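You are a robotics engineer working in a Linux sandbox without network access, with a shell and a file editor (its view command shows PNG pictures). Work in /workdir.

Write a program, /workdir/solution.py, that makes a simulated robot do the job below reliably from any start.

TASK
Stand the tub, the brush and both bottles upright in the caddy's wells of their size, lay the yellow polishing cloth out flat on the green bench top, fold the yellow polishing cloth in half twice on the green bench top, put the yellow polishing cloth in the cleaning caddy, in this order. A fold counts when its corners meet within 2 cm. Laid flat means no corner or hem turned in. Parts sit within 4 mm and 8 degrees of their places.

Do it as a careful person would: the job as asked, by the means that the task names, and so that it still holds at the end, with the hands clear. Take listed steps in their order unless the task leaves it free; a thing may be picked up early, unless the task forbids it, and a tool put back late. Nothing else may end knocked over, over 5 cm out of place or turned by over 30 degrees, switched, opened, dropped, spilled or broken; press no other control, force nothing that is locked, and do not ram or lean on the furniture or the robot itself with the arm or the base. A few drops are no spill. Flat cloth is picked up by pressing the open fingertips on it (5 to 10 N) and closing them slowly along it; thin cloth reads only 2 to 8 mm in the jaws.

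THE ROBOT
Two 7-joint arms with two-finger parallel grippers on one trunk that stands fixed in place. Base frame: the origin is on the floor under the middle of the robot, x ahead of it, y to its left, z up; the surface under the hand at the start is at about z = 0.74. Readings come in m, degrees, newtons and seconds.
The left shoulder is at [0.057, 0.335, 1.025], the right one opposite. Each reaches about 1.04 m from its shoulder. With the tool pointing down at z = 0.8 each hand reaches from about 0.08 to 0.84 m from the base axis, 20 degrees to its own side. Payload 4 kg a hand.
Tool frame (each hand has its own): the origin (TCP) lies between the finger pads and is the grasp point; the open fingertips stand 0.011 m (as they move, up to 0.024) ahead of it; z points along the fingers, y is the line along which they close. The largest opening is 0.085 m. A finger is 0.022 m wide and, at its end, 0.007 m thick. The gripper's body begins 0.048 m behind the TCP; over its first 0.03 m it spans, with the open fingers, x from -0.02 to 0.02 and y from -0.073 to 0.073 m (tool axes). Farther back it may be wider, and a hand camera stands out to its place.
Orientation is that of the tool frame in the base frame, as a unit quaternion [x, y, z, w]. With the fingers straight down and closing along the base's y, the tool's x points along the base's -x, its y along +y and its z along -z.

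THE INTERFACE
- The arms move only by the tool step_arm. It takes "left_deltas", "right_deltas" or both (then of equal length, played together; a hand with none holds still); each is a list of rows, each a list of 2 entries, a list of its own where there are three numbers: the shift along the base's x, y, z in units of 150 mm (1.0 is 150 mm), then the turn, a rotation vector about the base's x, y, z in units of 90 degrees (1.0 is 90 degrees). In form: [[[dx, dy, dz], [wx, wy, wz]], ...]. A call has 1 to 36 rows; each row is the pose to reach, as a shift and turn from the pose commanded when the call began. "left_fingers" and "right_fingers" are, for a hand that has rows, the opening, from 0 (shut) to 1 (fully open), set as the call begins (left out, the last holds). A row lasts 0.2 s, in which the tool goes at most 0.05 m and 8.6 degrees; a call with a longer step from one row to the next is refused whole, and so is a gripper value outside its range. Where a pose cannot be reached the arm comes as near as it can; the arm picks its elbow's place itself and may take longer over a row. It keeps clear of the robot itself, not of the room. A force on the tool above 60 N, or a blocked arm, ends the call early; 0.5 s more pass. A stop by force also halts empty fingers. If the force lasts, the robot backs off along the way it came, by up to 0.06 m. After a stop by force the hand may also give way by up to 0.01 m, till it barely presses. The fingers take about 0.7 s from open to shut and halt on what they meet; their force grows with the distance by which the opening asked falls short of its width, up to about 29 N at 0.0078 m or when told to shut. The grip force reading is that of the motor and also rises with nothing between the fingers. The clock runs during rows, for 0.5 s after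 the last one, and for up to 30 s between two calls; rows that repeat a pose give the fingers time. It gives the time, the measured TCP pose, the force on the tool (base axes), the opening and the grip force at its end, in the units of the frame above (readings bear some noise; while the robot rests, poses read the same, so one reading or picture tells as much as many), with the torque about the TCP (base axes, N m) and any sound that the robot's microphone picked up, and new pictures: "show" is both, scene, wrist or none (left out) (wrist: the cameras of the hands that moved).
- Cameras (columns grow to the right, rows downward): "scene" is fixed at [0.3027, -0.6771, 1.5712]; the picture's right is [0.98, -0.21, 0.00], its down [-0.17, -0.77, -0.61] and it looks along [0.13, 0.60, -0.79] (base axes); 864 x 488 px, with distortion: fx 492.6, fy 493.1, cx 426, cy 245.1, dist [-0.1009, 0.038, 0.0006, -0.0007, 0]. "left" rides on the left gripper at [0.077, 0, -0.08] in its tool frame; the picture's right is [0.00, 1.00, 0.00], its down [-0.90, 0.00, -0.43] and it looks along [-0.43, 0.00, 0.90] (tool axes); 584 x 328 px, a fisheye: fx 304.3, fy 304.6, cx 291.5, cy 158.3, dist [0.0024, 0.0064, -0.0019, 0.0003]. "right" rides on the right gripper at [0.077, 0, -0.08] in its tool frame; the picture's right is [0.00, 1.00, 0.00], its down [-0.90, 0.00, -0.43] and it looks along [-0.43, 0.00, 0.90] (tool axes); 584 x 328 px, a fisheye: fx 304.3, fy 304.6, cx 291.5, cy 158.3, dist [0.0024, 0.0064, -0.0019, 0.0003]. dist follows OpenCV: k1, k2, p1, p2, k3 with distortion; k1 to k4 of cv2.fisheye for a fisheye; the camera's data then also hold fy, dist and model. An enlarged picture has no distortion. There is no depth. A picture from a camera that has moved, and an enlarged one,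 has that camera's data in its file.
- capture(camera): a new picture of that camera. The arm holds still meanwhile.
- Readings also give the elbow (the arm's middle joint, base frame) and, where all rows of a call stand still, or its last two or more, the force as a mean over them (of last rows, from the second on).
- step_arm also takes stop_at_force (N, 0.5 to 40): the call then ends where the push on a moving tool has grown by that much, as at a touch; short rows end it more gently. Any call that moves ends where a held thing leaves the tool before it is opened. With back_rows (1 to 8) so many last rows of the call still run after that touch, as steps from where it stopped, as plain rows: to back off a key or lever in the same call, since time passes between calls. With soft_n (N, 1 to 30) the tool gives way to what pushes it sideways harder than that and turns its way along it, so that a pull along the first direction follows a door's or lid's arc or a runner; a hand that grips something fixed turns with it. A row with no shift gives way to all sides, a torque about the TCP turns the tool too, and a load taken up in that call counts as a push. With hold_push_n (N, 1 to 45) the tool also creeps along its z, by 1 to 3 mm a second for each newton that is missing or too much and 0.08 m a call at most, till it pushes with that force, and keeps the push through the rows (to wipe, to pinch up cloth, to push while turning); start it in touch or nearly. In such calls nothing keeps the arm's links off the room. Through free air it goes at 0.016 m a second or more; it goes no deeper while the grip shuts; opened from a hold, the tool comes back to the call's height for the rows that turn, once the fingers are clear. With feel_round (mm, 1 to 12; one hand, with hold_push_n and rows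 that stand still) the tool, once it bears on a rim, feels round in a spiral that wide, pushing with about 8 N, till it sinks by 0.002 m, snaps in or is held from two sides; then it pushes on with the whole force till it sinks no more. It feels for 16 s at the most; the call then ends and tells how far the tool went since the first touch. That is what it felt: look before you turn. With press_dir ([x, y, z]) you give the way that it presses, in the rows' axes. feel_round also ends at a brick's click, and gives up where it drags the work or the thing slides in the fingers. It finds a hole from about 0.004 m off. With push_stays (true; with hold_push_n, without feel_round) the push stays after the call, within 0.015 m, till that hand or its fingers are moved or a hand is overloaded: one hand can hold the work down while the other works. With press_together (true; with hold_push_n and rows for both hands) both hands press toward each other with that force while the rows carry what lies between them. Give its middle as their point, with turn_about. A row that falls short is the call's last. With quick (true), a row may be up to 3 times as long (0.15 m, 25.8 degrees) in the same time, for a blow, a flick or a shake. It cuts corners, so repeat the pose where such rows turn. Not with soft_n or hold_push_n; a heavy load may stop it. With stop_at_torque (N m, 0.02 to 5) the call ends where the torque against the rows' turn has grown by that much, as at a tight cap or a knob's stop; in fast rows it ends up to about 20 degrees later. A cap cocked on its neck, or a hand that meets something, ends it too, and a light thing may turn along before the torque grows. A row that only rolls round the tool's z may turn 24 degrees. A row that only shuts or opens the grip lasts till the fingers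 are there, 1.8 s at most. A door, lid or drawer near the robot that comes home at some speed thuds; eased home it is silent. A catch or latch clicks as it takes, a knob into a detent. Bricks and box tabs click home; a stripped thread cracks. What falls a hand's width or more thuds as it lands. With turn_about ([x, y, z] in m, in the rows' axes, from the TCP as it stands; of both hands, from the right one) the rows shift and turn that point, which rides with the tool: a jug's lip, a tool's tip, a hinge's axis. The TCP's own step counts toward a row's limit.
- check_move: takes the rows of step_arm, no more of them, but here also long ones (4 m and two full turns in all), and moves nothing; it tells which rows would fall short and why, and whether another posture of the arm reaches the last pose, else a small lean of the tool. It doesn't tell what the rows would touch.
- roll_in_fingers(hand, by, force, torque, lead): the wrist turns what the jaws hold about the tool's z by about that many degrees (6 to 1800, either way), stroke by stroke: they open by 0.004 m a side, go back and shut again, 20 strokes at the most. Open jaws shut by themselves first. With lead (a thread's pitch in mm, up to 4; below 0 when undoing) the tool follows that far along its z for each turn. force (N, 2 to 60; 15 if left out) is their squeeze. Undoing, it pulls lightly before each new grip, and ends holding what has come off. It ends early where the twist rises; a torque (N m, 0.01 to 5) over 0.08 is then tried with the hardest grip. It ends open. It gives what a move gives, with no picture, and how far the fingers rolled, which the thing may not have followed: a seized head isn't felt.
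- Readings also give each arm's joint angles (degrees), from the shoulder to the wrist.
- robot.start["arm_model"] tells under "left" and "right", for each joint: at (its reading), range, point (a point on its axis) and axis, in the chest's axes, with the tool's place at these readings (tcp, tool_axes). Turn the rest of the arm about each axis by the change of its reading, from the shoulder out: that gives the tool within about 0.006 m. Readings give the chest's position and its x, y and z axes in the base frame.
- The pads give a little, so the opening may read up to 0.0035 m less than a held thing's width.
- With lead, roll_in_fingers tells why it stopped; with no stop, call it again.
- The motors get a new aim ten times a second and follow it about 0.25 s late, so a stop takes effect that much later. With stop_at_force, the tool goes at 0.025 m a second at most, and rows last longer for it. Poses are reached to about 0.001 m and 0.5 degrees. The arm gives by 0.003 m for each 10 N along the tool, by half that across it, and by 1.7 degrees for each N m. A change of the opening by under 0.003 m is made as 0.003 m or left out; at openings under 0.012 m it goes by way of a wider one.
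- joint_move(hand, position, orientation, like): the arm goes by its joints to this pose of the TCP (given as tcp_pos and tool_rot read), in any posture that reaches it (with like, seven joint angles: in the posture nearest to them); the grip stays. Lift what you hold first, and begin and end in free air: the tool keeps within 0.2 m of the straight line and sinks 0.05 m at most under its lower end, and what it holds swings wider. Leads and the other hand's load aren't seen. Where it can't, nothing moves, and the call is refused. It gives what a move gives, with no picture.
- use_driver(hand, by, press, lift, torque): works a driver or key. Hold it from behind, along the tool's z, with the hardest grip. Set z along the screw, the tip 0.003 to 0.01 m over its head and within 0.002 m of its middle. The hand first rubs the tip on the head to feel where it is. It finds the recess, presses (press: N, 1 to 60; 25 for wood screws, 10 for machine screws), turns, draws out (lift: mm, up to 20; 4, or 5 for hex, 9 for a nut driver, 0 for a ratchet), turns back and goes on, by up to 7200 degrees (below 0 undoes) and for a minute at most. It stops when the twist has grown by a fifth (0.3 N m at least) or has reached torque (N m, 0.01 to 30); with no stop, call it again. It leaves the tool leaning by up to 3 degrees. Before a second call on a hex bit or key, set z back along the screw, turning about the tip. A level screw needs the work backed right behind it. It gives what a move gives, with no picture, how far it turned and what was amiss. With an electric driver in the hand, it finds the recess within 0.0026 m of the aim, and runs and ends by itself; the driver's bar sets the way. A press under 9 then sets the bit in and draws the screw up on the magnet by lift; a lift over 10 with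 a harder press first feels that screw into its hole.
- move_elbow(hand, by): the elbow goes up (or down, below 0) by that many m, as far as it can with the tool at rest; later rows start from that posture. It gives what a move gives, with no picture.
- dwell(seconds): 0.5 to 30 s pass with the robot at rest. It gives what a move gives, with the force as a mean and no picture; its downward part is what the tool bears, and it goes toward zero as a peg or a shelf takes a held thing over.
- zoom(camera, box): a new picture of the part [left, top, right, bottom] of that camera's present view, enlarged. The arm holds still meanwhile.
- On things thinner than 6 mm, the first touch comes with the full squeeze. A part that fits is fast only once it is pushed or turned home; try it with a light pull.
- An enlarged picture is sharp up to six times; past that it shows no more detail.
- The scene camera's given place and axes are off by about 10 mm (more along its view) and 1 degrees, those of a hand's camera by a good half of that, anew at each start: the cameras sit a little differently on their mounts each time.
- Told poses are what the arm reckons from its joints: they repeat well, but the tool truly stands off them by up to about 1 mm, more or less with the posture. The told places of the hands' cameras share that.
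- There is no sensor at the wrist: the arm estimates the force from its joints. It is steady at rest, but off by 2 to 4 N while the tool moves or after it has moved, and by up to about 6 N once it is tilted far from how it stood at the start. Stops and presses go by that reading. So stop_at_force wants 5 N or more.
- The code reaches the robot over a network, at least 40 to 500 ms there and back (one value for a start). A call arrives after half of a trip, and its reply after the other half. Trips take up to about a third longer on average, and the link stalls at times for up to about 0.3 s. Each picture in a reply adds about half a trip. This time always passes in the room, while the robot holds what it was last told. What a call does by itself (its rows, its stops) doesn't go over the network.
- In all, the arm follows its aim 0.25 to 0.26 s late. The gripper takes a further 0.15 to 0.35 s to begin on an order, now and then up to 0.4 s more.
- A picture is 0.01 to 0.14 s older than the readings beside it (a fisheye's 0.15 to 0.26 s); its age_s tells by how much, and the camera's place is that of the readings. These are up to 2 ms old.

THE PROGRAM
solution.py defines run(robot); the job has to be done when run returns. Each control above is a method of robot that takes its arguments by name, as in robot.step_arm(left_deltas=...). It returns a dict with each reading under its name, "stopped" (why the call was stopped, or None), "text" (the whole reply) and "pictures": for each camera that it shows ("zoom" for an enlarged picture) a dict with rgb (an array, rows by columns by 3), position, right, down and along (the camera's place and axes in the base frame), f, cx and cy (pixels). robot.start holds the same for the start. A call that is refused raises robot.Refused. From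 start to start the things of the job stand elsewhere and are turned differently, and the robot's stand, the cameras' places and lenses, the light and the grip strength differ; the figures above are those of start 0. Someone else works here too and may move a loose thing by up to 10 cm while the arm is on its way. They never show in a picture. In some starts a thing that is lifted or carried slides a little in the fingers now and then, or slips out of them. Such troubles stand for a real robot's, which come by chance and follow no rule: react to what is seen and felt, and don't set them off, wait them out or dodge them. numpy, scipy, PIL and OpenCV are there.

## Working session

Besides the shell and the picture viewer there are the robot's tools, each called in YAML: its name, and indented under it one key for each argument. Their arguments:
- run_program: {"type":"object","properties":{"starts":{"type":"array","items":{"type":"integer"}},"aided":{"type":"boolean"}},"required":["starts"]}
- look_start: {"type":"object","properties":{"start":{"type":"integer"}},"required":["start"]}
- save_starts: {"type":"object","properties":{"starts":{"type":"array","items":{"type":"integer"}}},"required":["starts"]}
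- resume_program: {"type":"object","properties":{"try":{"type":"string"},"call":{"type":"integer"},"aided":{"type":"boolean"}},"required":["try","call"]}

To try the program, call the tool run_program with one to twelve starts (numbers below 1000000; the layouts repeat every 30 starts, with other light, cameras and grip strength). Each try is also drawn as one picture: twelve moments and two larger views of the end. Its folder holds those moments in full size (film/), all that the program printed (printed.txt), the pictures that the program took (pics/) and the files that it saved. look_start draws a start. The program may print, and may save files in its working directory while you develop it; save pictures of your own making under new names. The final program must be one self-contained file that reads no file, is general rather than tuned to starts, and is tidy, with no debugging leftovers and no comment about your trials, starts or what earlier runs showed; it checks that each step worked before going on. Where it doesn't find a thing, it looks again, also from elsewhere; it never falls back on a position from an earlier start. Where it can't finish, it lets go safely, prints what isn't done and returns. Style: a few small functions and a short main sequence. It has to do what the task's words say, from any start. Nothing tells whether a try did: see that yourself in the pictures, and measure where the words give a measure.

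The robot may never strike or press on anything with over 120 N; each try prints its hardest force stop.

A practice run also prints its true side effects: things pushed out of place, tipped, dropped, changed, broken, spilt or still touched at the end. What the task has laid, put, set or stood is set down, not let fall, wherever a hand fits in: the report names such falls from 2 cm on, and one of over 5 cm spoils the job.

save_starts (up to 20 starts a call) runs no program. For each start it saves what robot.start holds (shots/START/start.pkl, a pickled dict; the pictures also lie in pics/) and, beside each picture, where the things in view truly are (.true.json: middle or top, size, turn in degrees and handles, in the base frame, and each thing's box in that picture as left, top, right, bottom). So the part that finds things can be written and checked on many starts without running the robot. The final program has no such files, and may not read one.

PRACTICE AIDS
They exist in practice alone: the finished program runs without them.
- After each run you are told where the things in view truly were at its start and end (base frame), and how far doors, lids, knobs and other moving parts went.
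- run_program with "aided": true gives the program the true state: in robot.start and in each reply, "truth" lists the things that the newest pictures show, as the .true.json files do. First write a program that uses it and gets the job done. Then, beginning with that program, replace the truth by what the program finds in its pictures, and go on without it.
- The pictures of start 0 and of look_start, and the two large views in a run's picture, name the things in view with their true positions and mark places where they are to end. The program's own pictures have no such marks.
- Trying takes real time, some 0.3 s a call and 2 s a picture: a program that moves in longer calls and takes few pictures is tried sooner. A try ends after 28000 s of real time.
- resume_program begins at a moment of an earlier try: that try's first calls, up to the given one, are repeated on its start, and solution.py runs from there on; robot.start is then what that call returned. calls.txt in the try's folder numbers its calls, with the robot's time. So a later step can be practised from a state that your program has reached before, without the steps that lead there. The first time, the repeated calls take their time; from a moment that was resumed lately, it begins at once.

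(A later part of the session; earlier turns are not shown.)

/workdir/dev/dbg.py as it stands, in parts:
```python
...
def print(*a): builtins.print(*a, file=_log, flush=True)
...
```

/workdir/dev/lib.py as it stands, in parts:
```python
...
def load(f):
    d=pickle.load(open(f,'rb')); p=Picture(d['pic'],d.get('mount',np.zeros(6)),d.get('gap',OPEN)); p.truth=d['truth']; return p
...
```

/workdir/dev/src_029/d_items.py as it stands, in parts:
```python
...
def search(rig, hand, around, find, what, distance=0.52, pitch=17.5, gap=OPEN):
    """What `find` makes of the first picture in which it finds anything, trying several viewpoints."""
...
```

```bash
cd /workdir
ls runs | tail -14; cat dev/phs.py; cat dev/known.py | cut -c1-200 | head -30; cat dev/t_exp.py; cat dev/mock.py; cat dev/t_mock.py
```

```text
040_start8
040_start9
041_start11
041_start12
041_start13
041_start15
041_start17
041_start23
041_start4
041_start5
041_start6
041_start7
041_start8
041_start9
# phs.py run starts phases  -> sheet of right-camera crops
import sys,re,glob,pickle,cv2,numpy as np
run,sts,phs=sys.argv[1],sys.argv[2].split(','),sys.argv[3].split(','); box=eval(sys.argv[4]) if len(sys.argv)>4 else (150,60,440,328); W=int(sys.argv[5]) if len(sys.argv)>5 else 400; cols=int(sys.argv[6]) if len(sys.argv)>6 else 4; ims=[]
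for s in sts:
    T=open(f'/workdir/runs/{run}_start{s}/log.txt').read()
    for ph in phs:
        m=re.search(rf'PHASE \w+ {ph} (\d+)',T); im=np.zeros((328,584,3),np.uint8)
        if m: im=pickle.load(open(glob.glob(f'/workdir/runs/{run}_start{s}/{int(m[1]):03d}_*.pkl')[0],'rb'))['pic']['rgb'][:,:,::-1]
        im=im[box[1]:box[3],box[0]:box[2]]; im=cv2.resize(im,(W,W*im.shape[0]//im.shape[1]),interpolation=cv2.INTER_CUBIC); im=np.uint8(255*(im/255)**.7)
        cv2.putText(im,f'{s} {ph}',(4,14),0,.5,(0,0,255),1); ims.append(im)
while len(ims)%cols: ims.append(ims[0]*0)
cv2.imwrite('/workdir/pics/v.png',np.vstack([np.hstack(ims[i:i+cols]) for i in range(0,len(ims),cols)]))
STARTS = {(0.4885, 0.2384): 25, (0.5086, 0.308): 1, (0.4749, 0.2645): 2, (0.5408, 0.3935): 3, (0.5095, 0.188): 4, (0.4678, 0.2766): 5, (0.5045, 0.3726): 6, (0.4728, 0.4057): 7, (0.4598, 0.2894): 8, (0
def which(robot): return min(STARTS.items(), key=lambda kv: np.linalg.norm(np.subtract(kv[0], robot.start['left_tcp_pos'][:2])))[1]

MOUNTS = {(3, 'left'): [-0.00132, -0.00166, 0.00594, -0.01065, -0.00013, 0.00286], (3, 'right'): [0.00117, 0.00304, -0.00934, -0.01012, -0.00581, -0.00426], (5, 'left'): [0.0001, 0.00043, -0.00813, -0
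MOUNTS.update({(1, 'left'): [0.00187, 0.00278, 0.00356, -0.00836, 0.00725, 0.00245], (1, 'right'): [0.00045, 0.00143, -0.0032, -0.00066, -0.0019, -0.00341], (10, 'left'): [0.00112, 0.00051, 0.00998, -
def quick_start(robot):
    rig = Rig(robot); st = which(robot)
    for hand in HANDS: rig.mount[hand] = np.array(MOUNTS.get((st, hand), np.zeros(6))); rig.swing(hand, PARK[hand])
    c = [t for t in robot.start['truth'] if t['name'] == 'cleaning caddy' and 'centre' in t]
    rig.caddy = Caddy(np.array(c[0]['centre'][:2]) if c else np.array([.5, .15]), 0.)
    return rig, st
def corners_now(rig): return np.array([t for t in rig.robot.truth if 'own_corners' in t][0]['own_corners'])
# crash test of an experiment file with canned outlines
import sys; exp=sys.argv[1]; sys.argv=['x']; __name__='m'
exec(open('/workdir/dev/t_cloth.py').read()); exec(open('/workdir/dev/mock.py').read().split("    def capture")[0])
class M2(Mock):
    n=0; truth=[{'own_corners':np.zeros((4,3))}]
    def cloth(s): return ''
    def dwell(s,**k): return dict(s.r)
    def capture(s,**k): return {}
    def step_arm(s,**k):
        r=Mock.step_arm(s,**k); r['left_finger_gap']=r['right_finger_gap']=.003; return r
exec(open('/workdir/dev/known.py').read()); exec(open(exp).read())
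P={n:load(f'/workdir/runs/028_start105/{k:03d}_search.pkl') for n,k in dict(heap=30,pass1=31,spread=32,smooth=33,fold1=35,fold2=38,stow=42).items()}
def see(rig,tag,*a,**k):
    rig.rise(); rig.park('left'); rig.swing('right',viewpoint('right',rig.spot,.58)); rig.spot=np.array([.49,-.235]); return trace_cloth(P.get(tag,P['smooth']),.743)[0]
def look(s,hand,q=None,wait=1,**k):
    if q is not None: s.move({hand:q},wait=wait,**k)
    s.picture=P['stow']; return s.picture
Rig.look=look
def locate_caddy(rig): rig.caddy=Caddy(np.array(eval(os.environ.get("CAD","[.5,.165]"))),0)
_note=Rig.note; worst={}
def body(q):
    g=np.array([(x,y,z) for x in(-.02,.02) for y in(-.06,-.03,0,.03,.06) for z in(-.05,-.075)]+[(.037*np.cos(a),.037*np.sin(a),z) for a in np.arange(0,6.2,.8) for z in (-.1,-.14)]+[(.095,y,-.085) for y in(-.02,.02)])
    return tcp(q)+rotation(q).apply(g)
def note(s,r):
    _note(s,r); d=norm(body(s.pose['left'])[:,None]-body(s.pose['right'])).min(); f=sys._getframe(2).f_code.co_name
    if f=='shift': f=sys._getframe(3).f_code.co_name
    worst[f]=min(worst.get(f,9),round(d,3))
Rig.note=note
for st in eval(os.environ.get("ST","(3,5,6,7)")):
    worst.clear(); robot=M2(f'x_start{st}'); run(robot); print('time',robot.t,{k:v for k,v in worst.items() if v<.06})
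# kinematic stand-in for the robot: checks row limits and crashes of an experiment, nothing else
import sys,os,pickle,json,glob,numpy as np
from scipy.spatial.transform import Rotation as Rot
class Refused(Exception): pass
class Mock:
    Refused=Refused
    def __init__(s,run):
        st=int(run.split('start')[-1]); s.run=run; s.start=pickle.load(open(f'/workdir/shots/{st%30}/start.pkl','rb')); s.r={k:v for k,v in s.start.items() if k!='pictures'}
        t=json.load(open(glob.glob(f'/workdir/shots/{st%30}/pics/*scene*.true.json')[0])); s.start['truth']=t if isinstance(t,list) else t['things']; s.r['text']=''; s.r['stopped']=None; s.t=0
    def joint_move(s,hand,position,orientation,like=None):
        s.r[hand+'_tcp_pos']=np.array(position); s.r[hand+'_tool_rot']=np.array(orientation); return dict(s.r)
    def step_arm(s,**k):
        for h in('left','right'):
            if h+'_deltas' not in k: continue
            d=np.array(k[h+'_deltas']); assert 1<=len(d)<=36
            P=np.vstack([[0,0,0],d[:,0]*.15]); Q=Rot.from_rotvec(np.vstack([[0,0,0],d[:,1]*np.pi/2]))
            a=np.linalg.norm(np.diff(P,axis=0),axis=1).max(); b=np.degrees((Q[1:]*Q[:-1].inv()).magnitude()).max()
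            if a>.05 or b>8.6: raise Refused(f'{h} {a} {b}')
            s.r[h+'_tcp_pos']=s.r[h+'_tcp_pos']+P[-1]; s.r[h+'_tool_rot']=(Q[-1]*Rot.from_quat(s.r[h+'_tool_rot'])).as_quat(); n=len(d)
        s.t+=n*.2+.5; s.r['t']=round(s.t,1); return dict(s.r)
import sys; sys.argv=['x']; __name__='m'
exec(open('/workdir/dev/t_cloth.py').read()); exec(open('/workdir/dev/mock.py').read().split("    def capture")[0])
class M2(Mock):
    n=0
    def cloth(s): return ''
    def step_arm(s,**k):
        r=Mock.step_arm(s,**k); r['left_finger_gap']=r['right_finger_gap']=.003; return r
for st in (4,8,23,24):
    robot=M2(f'x_start{st}'); rig=Rig(robot); pics=[get('016',st,n) for n in ('heap','pass1','pass2','fold1','fold2')]
    O=[trace_cloth(p,.743)[0] for p in pics]
    def look(s,hand,q=None,wait=1,**k):
        if q is not None: s.move({hand:q},wait=wait,**k)
        s.picture=pics[0]; return pics[0]
    Rig.look=look
    def locate_caddy(rig): rig.caddy=Caddy(np.array([.5,rig.spot[1]+.35]),0)
    for f,o in zip((spread,spread,smooth,fold_once,fold_again,stow,fetch),(0,1,2,2,3,4,0)):
        survey(rig,.58,.743); t=robot.t; f(rig,O[o]); print(st,f.__name__,round(robot.t-t))
    let_go(rig); print(lies_as(O[2],SIDE,SIDE,.009),lies_as(O[3],SIDE/2,SIDE,.01),lies_as(O[4],SIDE/2,SIDE/2,.01),in_compartment(rig,O[4]))
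```

```bash
cd /workdir; ls runs/041_start4 runs/041_start4/film; cat runs/041_start4/printed.txt | tail -30; cat dev/t_fl.py
```

```text
runs/041_start4:
001_search.pkl
002_search.pkl
003_search.pkl
004_search.pkl
005_drape.pkl
006_search.pkl
007_search.pkl
008_search.pkl
009_mr.pkl
010_flip.pkl
011_search.pkl
012_search.pkl
013_search.pkl
014_mr.pkl
015_mr.pkl
016_mr.pkl
017_mr.pkl
018_search.pkl
019_search.pkl
020_search.pkl
calls.txt
film
film.png
log.txt
pics
printed.txt
solution.py

runs/041_start4/film:
00_0s.png
01_22s.png
02_43s.png
03_56s.png
04_75s.png
05_99s.png
06_121s.png
07_143s.png
08_169s.png
09_191s.png
10_229s.png
11_274s.png
import re,glob,sys,numpy as np
for d in sorted(glob.glob(f'/workdir/runs/{sys.argv[1]}_start*'),key=lambda d:int(d.split('start')[1])):
    T=open(d+'/log.txt').read(); var=re.findall(r'RESULT variant (.*)',T); print('==',d.split('start')[1],var, [l[:90] for l in T.split('\n') if l.startswith('Trying') or 'Trouble' in l[:12] or 'Error' in l])
    a=None
    for m in re.finditer(r'PHASE (\w+) (\w+) (\d+) (\[\[.*?\]\]) (\[.*?\]) (\[.*?\]) (.*)',T):
        C=np.array(eval(m[4])); H=np.array(eval(m[7])); g=np.array(eval(m[5]))*1000; f=eval(m[6])
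        if m[1]!='f2': continue
        if m[2]=='before':
            a=(C[0]+C[3]-C[1]-C[2]); a[2]=0; a/=np.linalg.norm(a); v=np.array([-a[1],a[0],0]); o=(C[0]+C[3])/2
            ax=re.findall(r'RESULT   axis (\[.*?\])',T)
            if ax and eval(ax[0])[0]<0: a=-a; o=(C[1]+C[2])/2
        if len(sys.argv)>2 and not re.search(sys.argv[2],m[2]): continue
        if m[2] in('thang',): a,v,o=np.array([0,0,-1.]),(H[0]-H[1])/np.linalg.norm(H[0]-H[1]),H.mean(0)
        if m[2]=='tlaid': v=(H[0]-H[1]); v[2]=0; v/=np.linalg.norm(v); a=np.array([v[1],-v[0],0]); o=H.mean(0)
        D=C[[0,3,2,1]]-o; mx=1000*max(np.linalg.norm(p-q) for p in C for q in C)
        print('  ',m[2].ljust(7),'a',np.int32(np.round(1000*D@a)),'v',np.int32(np.round(1000*D@v)),'z',np.int32(np.round(1000*(C[[0,3,2,1],2]-.74))),'max %d'%mx,*([f'hand {1000*(H.mean(0)-o)@a:.0f} g{g[0]:.1f}/{f[0]:.0f} {g[1]:.1f}/{f[1]:.0f}'] if m[2] in('pinched','back','tpinched','thang') else []))
```

View /workdir/runs/041_start4/film.png

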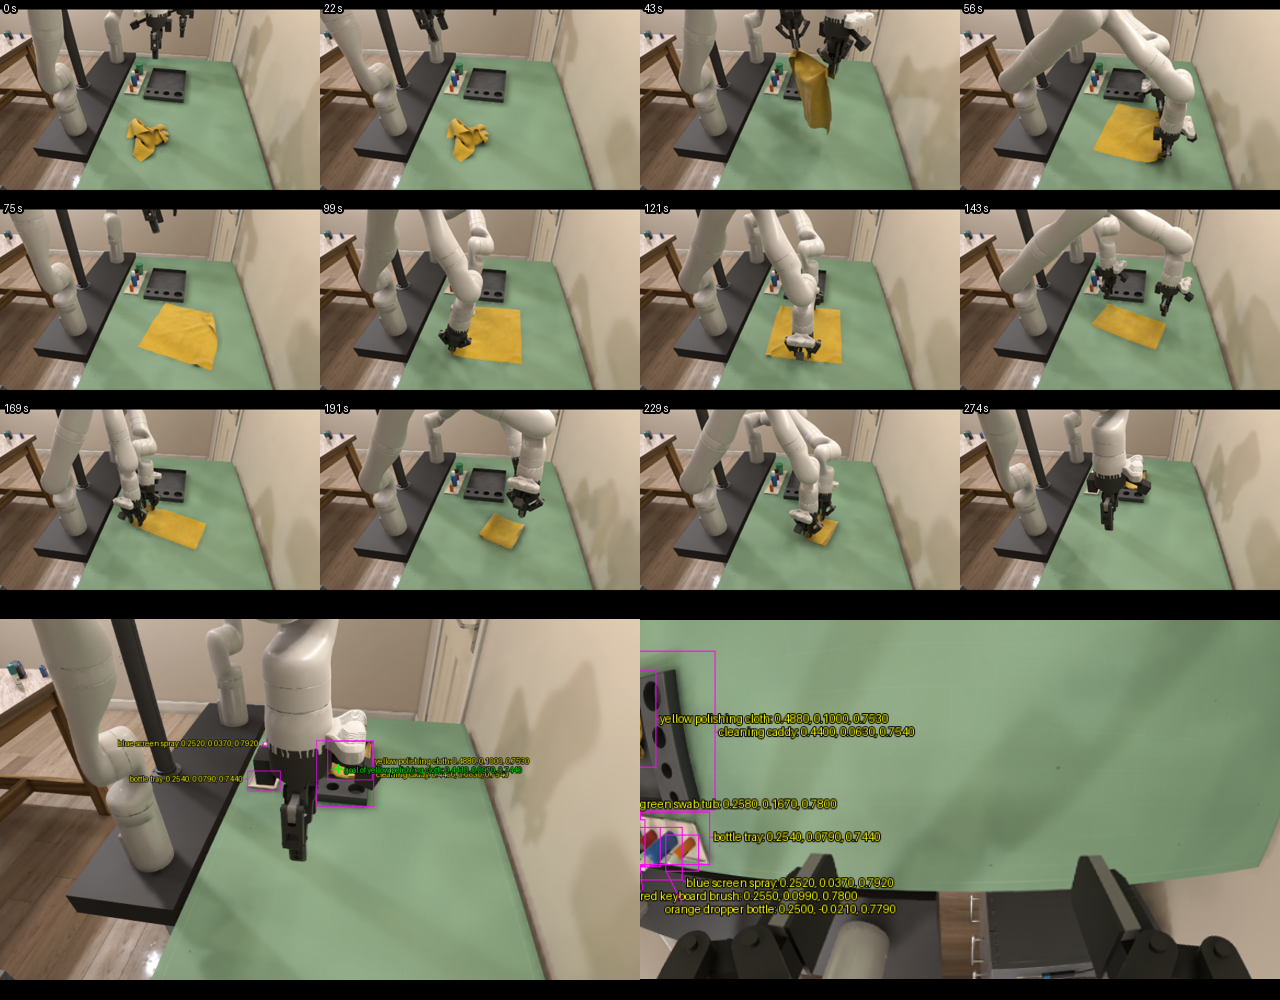

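```bash
cd /workdir; cat > /tmp/s.py <<'E'
import re,glob,pickle,cv2,numpy as np
ims=[]
for s in (4,5,8,9,11,17,23):
    T=open(f'/workdir/runs/041_start{s}/log.txt').read()
    print(s,[l for l in T.split('\n') if re.match(r'RESULT (stow|fold2|  in caddy|  leans)',l)])
    m=re.search(r'RESULT stow (\d+)',T)
    im=pickle.load(open(glob.glob(f'/workdir/runs/041_start{s}/{int(m[1]):03d}_*.pkl')[0],'rb'))['pic']['rgb'][:,:,::-1]
    im=cv2.resize(im[0:250,170:420],(400,400),interpolation=cv2.INTER_CUBIC); cv2.putText(im,str(s),(4,14),0,.5,(0,0,255),1); ims.append(im)
ims.append(ims[0]*0)
cv2.imwrite('/workdir/pics/v.png',np.vstack([np.hstack(ims[:4]),np.hstack(ims[4:])]))
E
python3 /tmp/s.py
```

```text
4 ['RESULT fold2 12 [157 156 160 154] [2 4 2 1] TRUE open 0.26 top 0.758 edges [4, 9, 7, 14] diag [13, 12] z [2, 11, 14, 0]', 'RESULT   leans [[0, 7], [0, 7], [0, 7], [0, 0], [0, -7], [0, -7]]', 'RESULT stow 19 [160 135 162 136] [6 3 3 3] TRUE open 0.21 top 0.78 edges [2, 10, 12, 12] diag [10, 11] z [31, 38, 27, 31]', 'RESULT   in caddy [-26 -83] [112  92]']
5 ['RESULT fold2 11 [154 157 160 156] [2 4 1 1] TRUE open 0.27 top 0.76 edges [8, 12, 8, 14] diag [17, 12] z [1, 12, 14, 0]', 'RESULT   leans [[18, 8], [15, 8], [9, 8], [9, 0], [12, -8], [10, -8]]', 'RESULT stow 18 [161 150 162 145] [1 2 9 3] TRUE open 0.24 top 0.778 edges [5, 8, 18, 12] diag [12, 10] z [32, 37, 21, 28]', 'RESULT   in caddy [-39 -75] [110  97]']
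8 ['RESULT fold2 12 [156 156 155 156] [2 3 2 0] TRUE open 0.26 top 0.758 edges [4, 9, 2, 14] diag [11, 12] z [2, 11, 13, 0]', 'RESULT   leans [[24, 8], [22, 8], [15, 8], [15, 0], [17, -8], [16, -8]]', 'RESULT stow 19 [160 154 163 155] [1 4 5 2] TRUE open 0.24 top 0.775 edges [3, 11, 2, 15] diag [13, 13] z [6, 17, 19, 4]', 'RESULT   in caddy [-49 -75] [107  93]']
9 ['RESULT fold2 11 [159 157 159 157] [1 3 4 5] TRUE open 0.27 top 0.758 edges [6, 13, 4, 17] diag [16, 15] z [2, 12, 13, 0]', 'RESULT   leans [[7, 8], [4, 8], [0, 8], [0, 0], [1, -8], [0, -8]]', 'RESULT stow 18 [161 129 168 144] [3 2 5 3] TRUE open 0.23 top 0.775 edges [5, 12, 4, 13] diag [13, 12] z [6, 16, 17, 4]', 'RESULT   in caddy [-34 -80] [109  91]']
11 ['RESULT fold2 11 [156 156 158 157] [1 3 3 4] TRUE open 0.26 top 0.762 edges [5, 12, 9, 17] diag [19, 11] z [1, 11, 14, 0]', 'RESULT   leans [[26, 8], [23, 8], [17, 8], [18, 0], [23, -8], [21, -8]]', 'RESULT stow 18 [159 142 164 142] [1 4 8 1] TRUE open 0.24 top 0.773 edges [6, 9, 5, 10] diag [14, 7] z [24, 31, 32, 27]', 'RESULT   in caddy [-34 -73] [111  93]']
17 ['RESULT fold2 11 [158 155 156 157] [2 1 3 1] TRUE open 0.27 top 0.757 edges [4, 14, 6, 13] diag [13, 16] z [1, 15, 13, 0]', 'RESULT   leans [[24, 8], [21, 8], [15, 8], [17, 0], [21, -8], [20, -8]]', 'RESULT stow 18 [163 136 164 143] [ 2  2 11  4] TRUE open 0.23 top 0.775 edges [5, 7, 11, 11] diag [7, 10] z [28, 34, 24, 27]', 'RESULT   in caddy [-33 -87] [108  88]']
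23 ['RESULT fold2 11 [165 160 156 158] [7 3 4 1] TRUE open 0.28 top 0.757 edges [5, 15, 3, 17] diag [15, 18] z [1, 14, 14, 0]', 'RESULT   leans [[26, 8], [24, 8], [17, 8], [20, 0], [26, -8], [25, -8]]', 'RESULT stow 18 [167 132 161 150] [2 5 9 3] TRUE open 0.23 top 0.776 edges [5, 6, 13, 14] diag [13, 10] z [26, 30, 19, 22]', 'RESULT   in caddy [-36 -87] [109  89]']
```

View /workdir/pics/v.png

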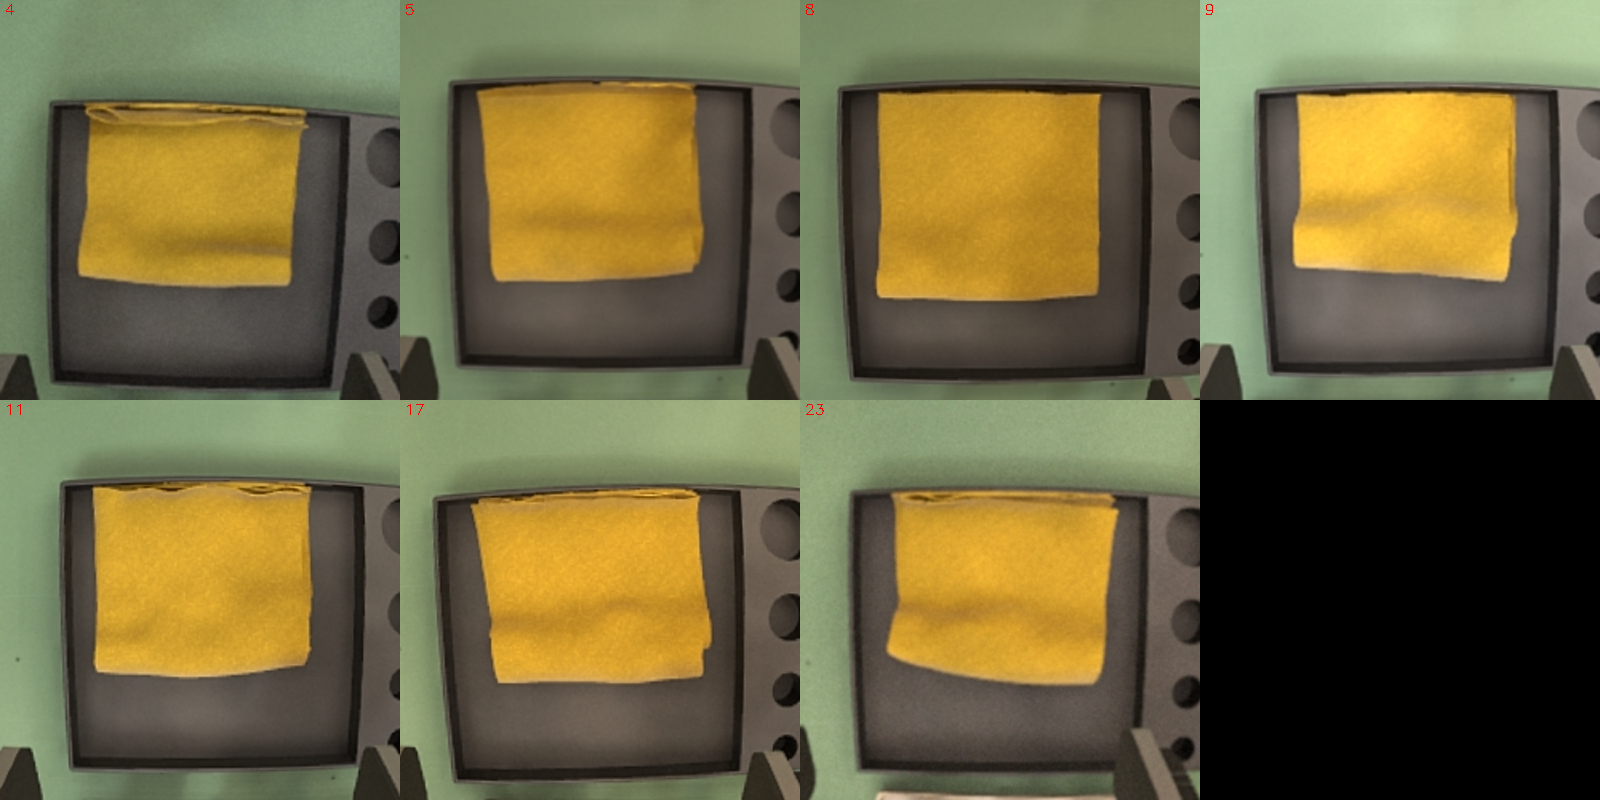

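```bash
cd /workdir; for r in 038 039 040 041; do for d in runs/${r}_start*; do echo "$(basename $d) $(grep 'RESULT spread' $d/log.txt | tail -1 | cut -c15-140)"; done; done
```

```text
038_start11 6 [313 314 314 312] [1 3 4 1] TRUE open 0.99 top 0.752 edges [310, 312, 311, 316] diag [440, 442] z [0, 0, 11, 0]
038_start12 7 [312 311 311 313] [2 1 3 2] TRUE open 1.0 top 0.75 edges [316, 315, 314, 313] diag [446, 442] z [0, 0, 4, 0]
038_start13 6 [313 314 312 312] [4 3 3 2] TRUE open 1.0 top 0.749 edges [313, 313, 314, 314] diag [446, 440] z [0, 0, 5, 0]
038_start15 7 [312 308 312 312] [3 2 3 3] TRUE open 0.98 top 0.753 edges [314, 312, 310, 312] diag [443, 439] z [0, 0, 7, 0]
038_start17 6 [309 309 312 313] [3 3 2 4] TRUE open 0.99 top 0.749 edges [315, 314, 313, 309] diag [446, 437] z [0, 0, 0, 0]
038_start23 6 [314 313 311 312] [3 1 2 2] TRUE open 0.99 top 0.752 edges [314, 313, 311, 314] diag [445, 439] z [0, 0, 8, 0]
038_start4 8 [314 308 310 311] [5 3 2 2] TRUE open 1.0 top 0.754 edges [314, 315, 307, 312] diag [446, 435] z [0, 13, 0, 0]
038_start5 6 [313 312 313 315] [4 2 3 2] TRUE open 0.98 top 0.751 edges [315, 314, 313, 313] diag [446, 441] z [0, 0, 1, 0]
038_start6 6 [313 310 311 312] [1 3 3 2] TRUE open 0.98 top 0.752 edges [315, 312, 311, 313] diag [444, 439] z [0, 0, 9, 0]
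038_start7 7 [311 310 313 312] [5 4 2 2] TRUE open 0.99 top 0.754 edges [314, 315, 312, 308] diag [444, 439] z [0, 0, 0, 0]
038_start8 7 [311 302 312 304] [2 1 4 3] TRUE open 0.98 top 0.752 edges [312, 311, 308, 311] diag [442, 435] z [0, 0, 7, 0]
038_start9 6 [313 311 311 313] [3 3 3 3] TRUE open 0.99 top 0.749 edges [313, 312, 312, 314] diag [445, 439] z [0, 0, 3, 0]
039_start11 3 [310 311 315 313] [4 5 6 3] TRUE open 0.99 top 0.751 edges [308, 313, 309, 309] diag [439, 436] z [0, 0, 2, 0]
039_start12 4 [312 309 311 311] [2 6 5 3] TRUE open 0.99 top 0.751 edges [311, 313, 308, 313] diag [444, 436] z [0, 0, 2, 0]
039_start13 3 [312 311 312 312] [2 6 7 3] TRUE open 1.0 top 0.752 edges [308, 312, 307, 315] diag [442, 436] z [0, 0, 8, 0]
039_start15 4 [314 309 308 308] [ 3 11  4  4] TRUE open 0.98 top 0.755 edges [303, 305, 301, 313] diag [435, 428] z [10, 1, 8, 0]
039_start17 3 [312 309 309 312] [1 5 5 4] TRUE open 0.98 top 0.752 edges [311, 312, 305, 314] diag [444, 433] z [0, 1, 7, 0]
039_start23 5 [313 308 312 312] [2 6 6 2] TRUE open 0.98 top 0.752 edges [310, 313, 305, 311] diag [440, 435] z [0, 1, 9, 0]
039_start4 4 [313 309 311 312] [2 7 7 2] TRUE open 1.0 top 0.752 edges [308, 314, 302, 314] diag [440, 434] z [0, 0, 10, 0]
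039_start5 3 [314 311 312 312] [3 6 5 3] TRUE open 0.97 top 0.753 edges [309, 313, 304, 312] diag [440, 435] z [0, 0, 10, 0]
039_start6 3 [321 313 291 278] [ 4 14 17  7] TRUE open 0.93 top 0.764 edges [264, 309, 305, 314] diag [421, 421] z [1, 3, 2, 0]
039_start7 4 [312 307 310 313] [3 5 5 3] TRUE open 0.99 top 0.75 edges [309, 311, 309, 313] diag [443, 434] z [0, 0, 5, 0]
039_start8 4 [309 301 311 308] [3 4 6 3] TRUE open 0.98 top 0.751 edges [307, 311, 306, 311] diag [438, 434] z [0, 0, 4, 0]
039_start9 3 [313 309 310 312] [3 5 6 3] TRUE open 0.99 top 0.751 edges [309, 313, 307, 314] diag [443, 435] z [0, 0, 4, 0]
040_start11 3 [312 312 313 308] [ 3 10  4  4] TRUE open 0.98 top 0.754 edges [302, 311, 300, 312] diag [438, 428] z [0, 1, 12, 0]
040_start12 4 [312 309 311 312] [3 6 7 3] TRUE open 1.0 top 0.751 edges [308, 314, 307, 313] diag [442, 435] z [0, 0, 1, 0]
040_start13 5 [310 308 312 312] [2 5 7 2] TRUE open 0.99 top 0.751 edges [309, 313, 308, 311] diag [441, 436] z [0, 0, 6, 0]
040_start15 4 [313 310 311 311] [2 6 6 2] TRUE open 0.99 top 0.751 edges [308, 311, 308, 313] diag [441, 435] z [1, 0, 6, 0]
040_start17 3 [313 309 309 311] [1 6 6 4] TRUE open 0.99 top 0.751 edges [308, 311, 307, 316] diag [442, 435] z [1, 0, 5, 0]
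040_start23 3 [313 312 312 311] [6 5 4 2] TRUE open 0.99 top 0.753 edges [310, 312, 309, 310] diag [441, 436] z [0, 0, 3, 0]
040_start4 4 [313 309 308 308] [3 6 5 2] TRUE open 0.98 top 0.75 edges [308, 311, 309, 312] diag [442, 434] z [0, 0, 0, 0]
040_start5 3 [314 310 313 314] [6 6 6 2] TRUE open 0.98 top 0.751 edges [311, 313, 305, 311] diag [440, 436] z [0, 0, 0, 0]
040_start6 3 [315 308 308 312] [2 4 4 3] TRUE open 0.99 top 0.75 edges [309, 312, 309, 314] diag [442, 436] z [0, 0, 2, 0]
040_start7 4 [312 307 310 311] [1 6 5 2] TRUE open 1.0 top 0.751 edges [310, 312, 306, 312] diag [439, 436] z [0, 0, 10, 0]
040_start8 4 [310 307 311 310] [3 6 6 4] TRUE open 0.99 top 0.752 edges [310, 312, 310, 309] diag [441, 436] z [0, 0, 2, 0]
040_start9 3 [312 308 311 312] [2 5 6 3] TRUE open 0.99 top 0.75 edges [309, 313, 309, 315] diag [444, 436] z [0, 0, 3, 0]
041_start11 3 [312 312 312 312] [2 7 6 3] TRUE open 0.98 top 0.754 edges [306, 310, 302, 313] diag [437, 433] z [0, 1, 9, 0]
041_start12 4 [313 310 310 311] [3 6 7 3] TRUE open 0.99 top 0.751 edges [308, 314, 306, 312] diag [441, 435] z [0, 0, 4, 0]
041_start13 3 [312 310 311 312] [1 4 5 2] TRUE open 0.99 top 0.751 edges [310, 313, 308, 315] diag [444, 436] z [0, 0, 7, 0]
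041_start15 4 [313 308 311 313] [2 5 6 2] TRUE open 0.99 top 0.75 edges [311, 313, 309, 313] diag [444, 437] z [0, 0, 1, 0]
041_start17 3 [312 309 309 310] [4 6 5 3] TRUE open 0.98 top 0.751 edges [309, 312, 306, 313] diag [440, 436] z [0, 0, 6, 0]
041_start23 3 [313 312 311 311] [1 6 5 2] TRUE open 0.99 top 0.751 edges [310, 314, 309, 313] diag [445, 435] z [0, 0, 3, 0]
041_start4 4 [315 309 305 305] [5 9 4 3] TRUE open 0.97 top 0.754 edges [303, 305, 307, 311] diag [438, 428] z [11, 0, 0, 0]
041_start5 3 [313 309 312 313] [3 5 5 2] TRUE open 0.98 top 0.752 edges [311, 312, 307, 313] diag [442, 436] z [0, 0, 4, 0]
041_start6 3 [314 307 308 313] [2 6 5 2] TRUE open 0.98 top 0.751 edges [310, 312, 307, 313] diag [442, 435] z [0, 0, 4, 0]
041_start7 4 [312 310 311 312] [2 7 7 4] TRUE open 1.0 top 0.752 edges [308, 314, 307, 312] diag [442, 434] z [0, 1, 4, 0]
041_start8 4 [308 296 315 299] [1 4 6 2] TRUE open 0.96 top 0.754 edges [302, 312, 299, 311] diag [436, 429] z [0, 0, 6, 0]
041_start9 3 [312 310 312 312] [4 7 8 2] TRUE open 0.99 top 0.752 edges [309, 313, 306, 313] diag [442, 435] z [0, 0, 2, 0]
```

```bash
cd /workdir; for r in 039 040 041; do for d in runs/${r}_start*; do echo "$(basename $d) $(grep 'RESULT fold1' $d/log.txt | tail -1 | cut -c16-48) | $(grep 'RESULT fold2' $d/log.txt | tail -1 | cut -c16-140 | sed 's/TRUE open//; s/top [0-9.]*//')"; done; done; grep -A6 "pinch', 'wall_stow" runs/041_start5/log.txt | cut -c1-260 | head -12
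```

```text
039_start11 [156 311 154 320] [1 1 6 7] TRUE  |  [162 159 158 160] [6 2 4 1]  0.27  edges [9, 14, 9, 12] diag [12, 19] z [1, 15, 12, 0]
039_start12 [156 311 154 318] [1 1 6 5] TRUE  |  [155 155 157 154] [1 2 3 1]  0.27  edges [6, 14, 5, 14] diag [15, 15] z [1, 15, 14, 0]
039_start13 [156 312 154 316] [1 1 5 5] TRUE  |  [160 157 155 157] [1 2 3 4]  0.27  edges [6, 10, 1, 13] diag [11, 12] z [1, 10, 11, 0]
039_start15 [155 314 153 315] [1 1 7 6] TRUE  |  [156 158 157 161] [3 2 3 5]  0.27  edges [3, 16, 5, 17] diag [14, 19] z [2, 16, 14, 0]
039_start17 [156 313 153 318] [1 1 6 5] TRUE  |  [160 156 156 157] [3 2 4 2]  0.27  edges [7, 13, 4, 14] diag [14, 16] z [2, 15, 14, 0]
039_start23 [156 314 154 317] [1 1 6 4] TRUE  |  [165 160 157 156] [5 2 3 1]  0.28  edges [6, 14, 6, 17] diag [15, 18] z [2, 13, 14, 0]
039_start4 [156 312 154 321] [1 1 8 5] TRUE  |  [161 158 155 158] [4 2 4 2]  0.27  edges [6, 14, 5, 15] diag [15, 16] z [1, 14, 15, 0]
039_start5 [157 312 155 319] [1 1 7 5] TRUE  |  [160 157 157 159] [4 3 3 3]  0.27  edges [7, 9, 1, 13] diag [10, 13] z [2, 11, 12, 0]
039_start6 [175 308 149 320] [ 1  5  7 12] T |  [172 153 167 155] [4 1 3 4]  0.28  edges [40, 8, 132, 120] diag [126, 39] z [0, 4, 9, 0]
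039_start7 [309 154 319 156] [1 7 6 1] TRUE  |  [155 156 156 158] [0 1 4 1]  0.27  edges [7, 15, 5, 14] diag [15, 16] z [1, 16, 14, 0]
039_start8 [156 310 153 316] [1 1 6 6] TRUE  |  [157 157 155 157] [3 2 3 1]  0.27  edges [5, 14, 5, 13] diag [13, 16] z [1, 15, 13, 0]
039_start9 [156 311 154 319] [2 1 6 6] TRUE  |  [154 156 157 158] [1 2 4 0]  0.27  edges [8, 15, 3, 14] diag [16, 15] z [1, 15, 14, 0]
040_start11 [154 314 156 315] [1 1 8 4] TRUE  |  [156 156 158 159] [2 2 3 3]  0.26  edges [7, 10, 3, 13] diag [13, 11] z [0, 10, 13, 0]
040_start12 [156 312 154 318] [1 1 7 5] TRUE  |  [154 156 158 157] [1 4 1 1]  0.27  edges [6, 14, 11, 19] diag [22, 15] z [1, 15, 17, 0]
040_start13 [156 312 155 316] [1 2 4 5] TRUE  |  [160 160 156 158] [4 2 3 2]  0.27  edges [6, 8, 6, 12] diag [10, 12] z [1, 9, 9, 0]
040_start15 [157 312 154 319] [2 0 7 6] TRUE  |  [158 158 156 158] [1 2 3 1]  0.27  edges [6, 12, 5, 14] diag [13, 15] z [1, 13, 14, 0]
040_start17 [156 311 154 318] [1 1 6 6] TRUE  |  [157 155 156 156] [2 2 2 1]  0.27  edges [4, 14, 4, 13] diag [12, 15] z [1, 15, 13, 0]
040_start23 [156 313 155 320] [2 1 5 5] TRUE  |  [162 159 157 158] [3 2 4 4]  0.27  edges [7, 5, 7, 13] diag [12, 7] z [1, 5, 12, 0]
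040_start4 [156 312 154 318] [1 1 6 5] TRUE  |  [156 156 157 162] [1 2 4 1]  0.27  edges [7, 13, 10, 14] diag [15, 15] z [1, 14, 14, 0]
040_start5 [157 315 154 317] [1 1 5 5] TRUE  |  [158 156 158 156] [2 3 3 1]  0.27  edges [17, 13, 8, 17] diag [16, 19] z [0, 13, 12, 0]
040_start6 [157 312 154 318] [1 1 6 5] TRUE  |  [156 157 156 160] [1 2 4 2]  0.27  edges [7, 12, 4, 14] diag [14, 13] z [1, 13, 14, 0]
040_start7 [156 313 154 315] [1 1 4 4] TRUE  |  [158 157 156 159] [2 3 4 1]  0.27  edges [6, 14, 5, 16] diag [15, 17] z [1, 15, 16, 0]
040_start8 [155 311 152 316] [1 0 6 7] TRUE  |  [157 157 155 159] [3 2 5 1]  0.27  edges [6, 13, 6, 12] diag [12, 16] z [1, 14, 12, 0]
040_start9 [157 312 154 319] [2 1 7 5] TRUE  |  [158 156 156 160] [2 2 4 2]  0.27  edges [6, 13, 4, 13] diag [13, 14] z [1, 14, 13, 0]
041_start11 [153 312 156 317] [1 1 6 6] TRUE  |  [156 156 158 157] [1 3 3 4]  0.26  edges [5, 12, 9, 17] diag [19, 11] z [1, 11, 14, 0]
041_start12 [156 311 154 317] [2 1 6 6] TRUE  |  [157 154 156 157] [1 1 3 2]  0.27  edges [6, 15, 8, 13] diag [15, 17] z [1, 16, 12, 0]
041_start13 [157 312 155 319] [1 1 4 5] TRUE  |  [162 159 156 159] [6 2 4 3]  0.27  edges [5, 11, 2, 16] diag [13, 14] z [2, 12, 14, 0]
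041_start15 [156 312 154 320] [1 1 7 5] TRUE  |  [159 159 156 158] [3 2 5 3]  0.27  edges [6, 13, 6, 14] diag [15, 14] z [1, 13, 14, 0]
041_start17 [156 313 154 317] [1 1 6 5] TRUE  |  [158 155 156 157] [2 1 3 1]  0.27  edges [4, 14, 6, 13] diag [13, 16] z [1, 15, 13, 0]
041_start23 [156 314 155 319] [1 1 4 5] TRUE  |  [165 160 156 158] [7 3 4 1]  0.28  edges [5, 15, 3, 17] diag [15, 18] z [1, 14, 14, 0]
041_start4 [155 312 154 317] [2 1 7 5] TRUE  |  [157 156 160 154] [2 4 2 1]  0.26  edges [4, 9, 7, 14] diag [13, 12] z [2, 11, 14, 0]
041_start5 [156 313 154 318] [1 1 6 5] TRUE  |  [154 157 160 156] [2 4 1 1]  0.27  edges [8, 12, 8, 14] diag [17, 12] z [1, 12, 14, 0]
041_start6 [157 311 154 319] [1 1 7 5] TRUE  |  [157 158 157 158] [1 2 3 3]  0.27  edges [6, 11, 5, 15] diag [15, 12] z [1, 12, 15, 0]
041_start7 [157 312 154 318] [1 1 7 5] TRUE  |  [154 156 158 160] [1 2 4 1]  0.26  edges [7, 14, 8, 13] diag [13, 18] z [1, 15, 12, 0]
041_start8 [155 311 154 317] [3 1 4 5] TRUE  |  [156 156 155 156] [2 3 2 0]  0.26  edges [4, 9, 2, 14] diag [11, 12] z [2, 11, 13, 0]
041_start9 [156 312 155 318] [1 1 8 6] TRUE  |  [159 157 159 157] [1 3 4 5]  0.27  edges [6, 13, 4, 17] diag [16, 15] z [2, 12, 13, 0]
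#80 535s t=220.2 ['pinch', 'wall_stow'] s | l [ 0.5335 -0.0966  0.7596] F[1.9,-1.8,0.3] g84.7/0 q[36,62,-15,60,15,60,-118] | r [ 0.4862 -0.2083  0.7606] F[1.1,0.3,-0.9] g84.7/0 q[16,42,0,107,0,31,-129]
#81 540s t=221.7 ['pinch', 'wall_stow'] s | l [ 0.5346 -0.0968  0.7527] F[2.2,-0.7,6.6] g85.6/2 q[36,62,-14,61,15,58,-118] | r [ 0.4886 -0.2091  0.7533] F[0.8,-1.9,7.3] g86.0/4 q[16,42,1,108,0,29,-129]
#82 550s t=223.5 ['pinch', 'wall_stow'] s | l [ 0.5393 -0.0996  0.7654] F[4.3,-2.3,7.8] g26.0/4 q[36,61,-14,61,15,58,-118] | r [ 0.4886 -0.2057  0.7642] F[1.5,-0.4,7.2] g34.8/4 q[16,41,0,107,0,32,-129]
   TEXT ['stopped in row 1 (left hand): the held thing left the tool; the commanded pose is now the measured one']
#83 pic 13 right ['mr', 'wall_stow'] [[0.557, -0.262, 0.742], [0.556, -0.257, 0.755], [0.548, -0.252, 0.756], [0.556, -0.254, 0.741]] 0.776 0.17
PHASE f2 tpinched 13 [[0.557, -0.262, 0.742], [0.556, -0.257, 0.755], [0.548, -0.252, 0.756], [0.556, -0.254, 0.741]] [0.026, 0.0348] [4.2, 3.9] [[0.54, -0.1001, 0.7414], [0.4887, -0.2057, 0.7402]]
RESULT   leans [[18, 8], [15, 8], [9, 8], [9, 0], [12, -8], [10, -8]]
#84 591s t=229.2 ['carry', 'wall_stow'] s | l [0.6676 0.2648 0.9158] F[0.8,-0.7,-2.2] g6.4/43 q[10,37,-3,82,18,48,-117] | r [0.6683 0.1466 0.9179] F[1.2,2.2,-2.1] g8.4/37 q[39,59,-3,37,8,66,-128]
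#85 pic 14 right ['mr', 'wall_stow'] [[0.68, 0.136, 0.795], [0.697, 0.14, 0.8], [0.706, 0.135, 0.828], [0.681, 0.141, 0.794]] 0.93 0.07
```

```bash
cd /workdir; python3 - <<'E'
import glob,re
for d in sorted(glob.glob('runs/0[234]*_start*')):
    try: L=open(d+'/log.txt').read().split('\n')
    except: continue
    for i,l in enumerate(L):
        if 'left the tool' in l and 'TEXT' in l:
            p=L[i-1]; print(d[5:], re.search(r"\[.*?\]",p)[0], re.search(r'row \d+ \(\w+',l)[0] if re.search(r'row \d+ \(\w+',l) else l[:80], re.findall(r' ([lr]) \[.*? ([\d.]+) *\] F.*? (g[\d./-]+)',p))
E
grep -h TEXT runs/0[234]*/log.txt | sed 's/[0-9.]\+/N/g' | cut -c1-150 | sort | uniq -c | sort -rn | head -20
```

```text
028_start101 ['carry', 'stretch'] row 5 (left [('l', '1.1235', 'g0.0/30'), ('r', '1.1234', 'g1.9/39')]
028_start101 ['pinch', 'spread'] row 1 (right [('l', '0.7727', 'g10.6/38'), ('r', '0.7735', 'g0.0/27')]
028_start102 ['pinch', 'spread'] row 1 (left [('l', '0.7739', 'g0.0/24'), ('r', '0.7737', 'g2.4/36')]
028_start108 ['pinch', 'spread'] row 1 (left [('l', '0.7714', 'g0.0/19'), ('r', '0.775', 'g2.5/25')]
028_start3 ['pinch', 'spread'] row 1 (left [('l', '0.775', 'g0.0/16'), ('r', '0.7747', 'g2.4/27')]
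030_start6 ['stretch', 'spread'] row 16 (right [('l', '1.1237', 'g2.9/20'), ('r', '1.1239', 'g0.0/16')]
030_start9 ['stretch', 'spread'] row 15 (right [('l', '1.1247', 'g2.2/35'), ('r', '1.1243', 'g0.0/28')]
031_start11 ['carry', 'drag'] row 9 (left [('l', '0.8379', 'g11.2/0'), ('r', '0.8373', 'g12.7/5')]
031_start13 ['carry', 'transfer'] row 6 (left [('l', '0.9059', 'g17.5/0'), ('r', '0.9069', 'g17.8/0')]
031_start24 ['carry', 'fold2'] row 10 (left [('l', '0.9321', 'g6.8/0'), ('r', '0.9345', 'g12.0/16')]
031_start5 ['carry', 'fold2'] row 5 (right [('l', '0.8651', 'g9.9/0'), ('r', '0.8657', 'g9.9/0')]
031_start6 ['carry', 'fold2'] row 3 (right [('l', '0.8241', 'g7.0/0'), ('r', '0.8272', 'g7.0/0')]
031_start8 ['carry', 'transfer'] row 6 (left [('l', '0.9121', 'g17.2/0'), ('r', '0.9123', 'g18.0/0')]
031_start9 ['carry', 'fold2'] row 7 (left [('l', '0.918', 'g13.7/0'), ('r', '0.918', 'g9.6/0')]
038_start5 ['pinch', 'stow3'] row 1 (right [('l', '0.7653', 'g28.8/0'), ('r', '0.7672', 'g15.6/7')]
040_start4 ['carry', 'hem_stow'] row 1 (left [('l', '0.7771', 'g0.0/23'), ('r', '0.7799', 'g5.3/22')]
041_start12 ['carry', 'hem_stow'] row 5 (left [('l', '0.9745', 'g14.5/0'), ('r', '0.9727', 'g13.5/3')]
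041_start5 ['pinch', 'wall_stow'] row 1 (left [('l', '0.7654', 'g26.0/4'), ('r', '0.7642', 'g34.8/4')]
041_start6 ['carry', 'hem_stow'] row 1 (left [('l', '0.971', 'g11.5/0'), ('r', '0.9703', 'g13.1/3')]
    149    TEXT ["stopped in row N (left hand): the force on the tool changed by as much as was asked; the commanded pose now lies on the row's line, as far a
     43    TEXT ["stopped in row N (right hand): the force on the tool changed by as much as was asked; the commanded pose now lies on the row's line, as far 
     21    TEXT ['left hand out of reach, approached as far as the arm can: row N (row N: joint N at its end (N is at the shoulder); short by N m and N degree
     13    TEXT ['stopped in row N (left hand): the held thing left the tool; the commanded pose is now the measured one']
      8    TEXT ["right hand out of reach, approached as far as the arm can: row N (row N: the arm would meet the robot's body; short by N m and N degrees)"]
      6    TEXT ['stopped in row N (right hand): the held thing left the tool; the commanded pose is now the measured one']
      6    TEXT ['left hand out of reach, approached as far as the arm can: row N (row N: the arm would meet the other arm; short by N m and N degrees)']
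      3    TEXT ['left hand out of reach, approached as far as the arm can: row N (row N: joint N, N at its end (N is at the shoulder); short by N m and N deg
      2    TEXT ['the left tool went since the first touch: [-N, N, N]']
      2    TEXT ['stopped in row N (right hand): the force on the tool passed its limit at N N (the readings are from after the stop); the commanded pose is n
      2    TEXT ['right hand out of reach, approached as far as the arm can: row N (row N: the arm would meet the other arm; short by N m and N degrees)']
      2    TEXT ['right hand out of reach, approached as far as the arm can: row N (row N: joint N, N at its end (N is at the shoulder); short by N m and N de
      2    TEXT ['right hand out of reach, approached as far as the arm can: row N (row N: joint N at its end (N is at the shoulder); short by N m and N degre
      2    TEXT ['heard: thud']
      1    TEXT ['the right wrist leant on something, up to N N', 'hardest press of base, trunk or arm so far: N N', 'stopped in row N (right hand): the arm w
      1    TEXT ['the left tool went since the first touch: [N, N, -N]']
      1    TEXT ['the left tool went since the first touch: [N, -N, -N]']
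      1    TEXT ['stopped in row N (right hand): the force on the tool passed its limit at N N (the readings are from after the stop) (hand on the other arm);
      1    TEXT ['stopped in row N (right hand): the arm was blocked (hand on something outside); the commanded pose is now the measured one']
      1    TEXT ['heard: thud, thud, thud, thud']
```

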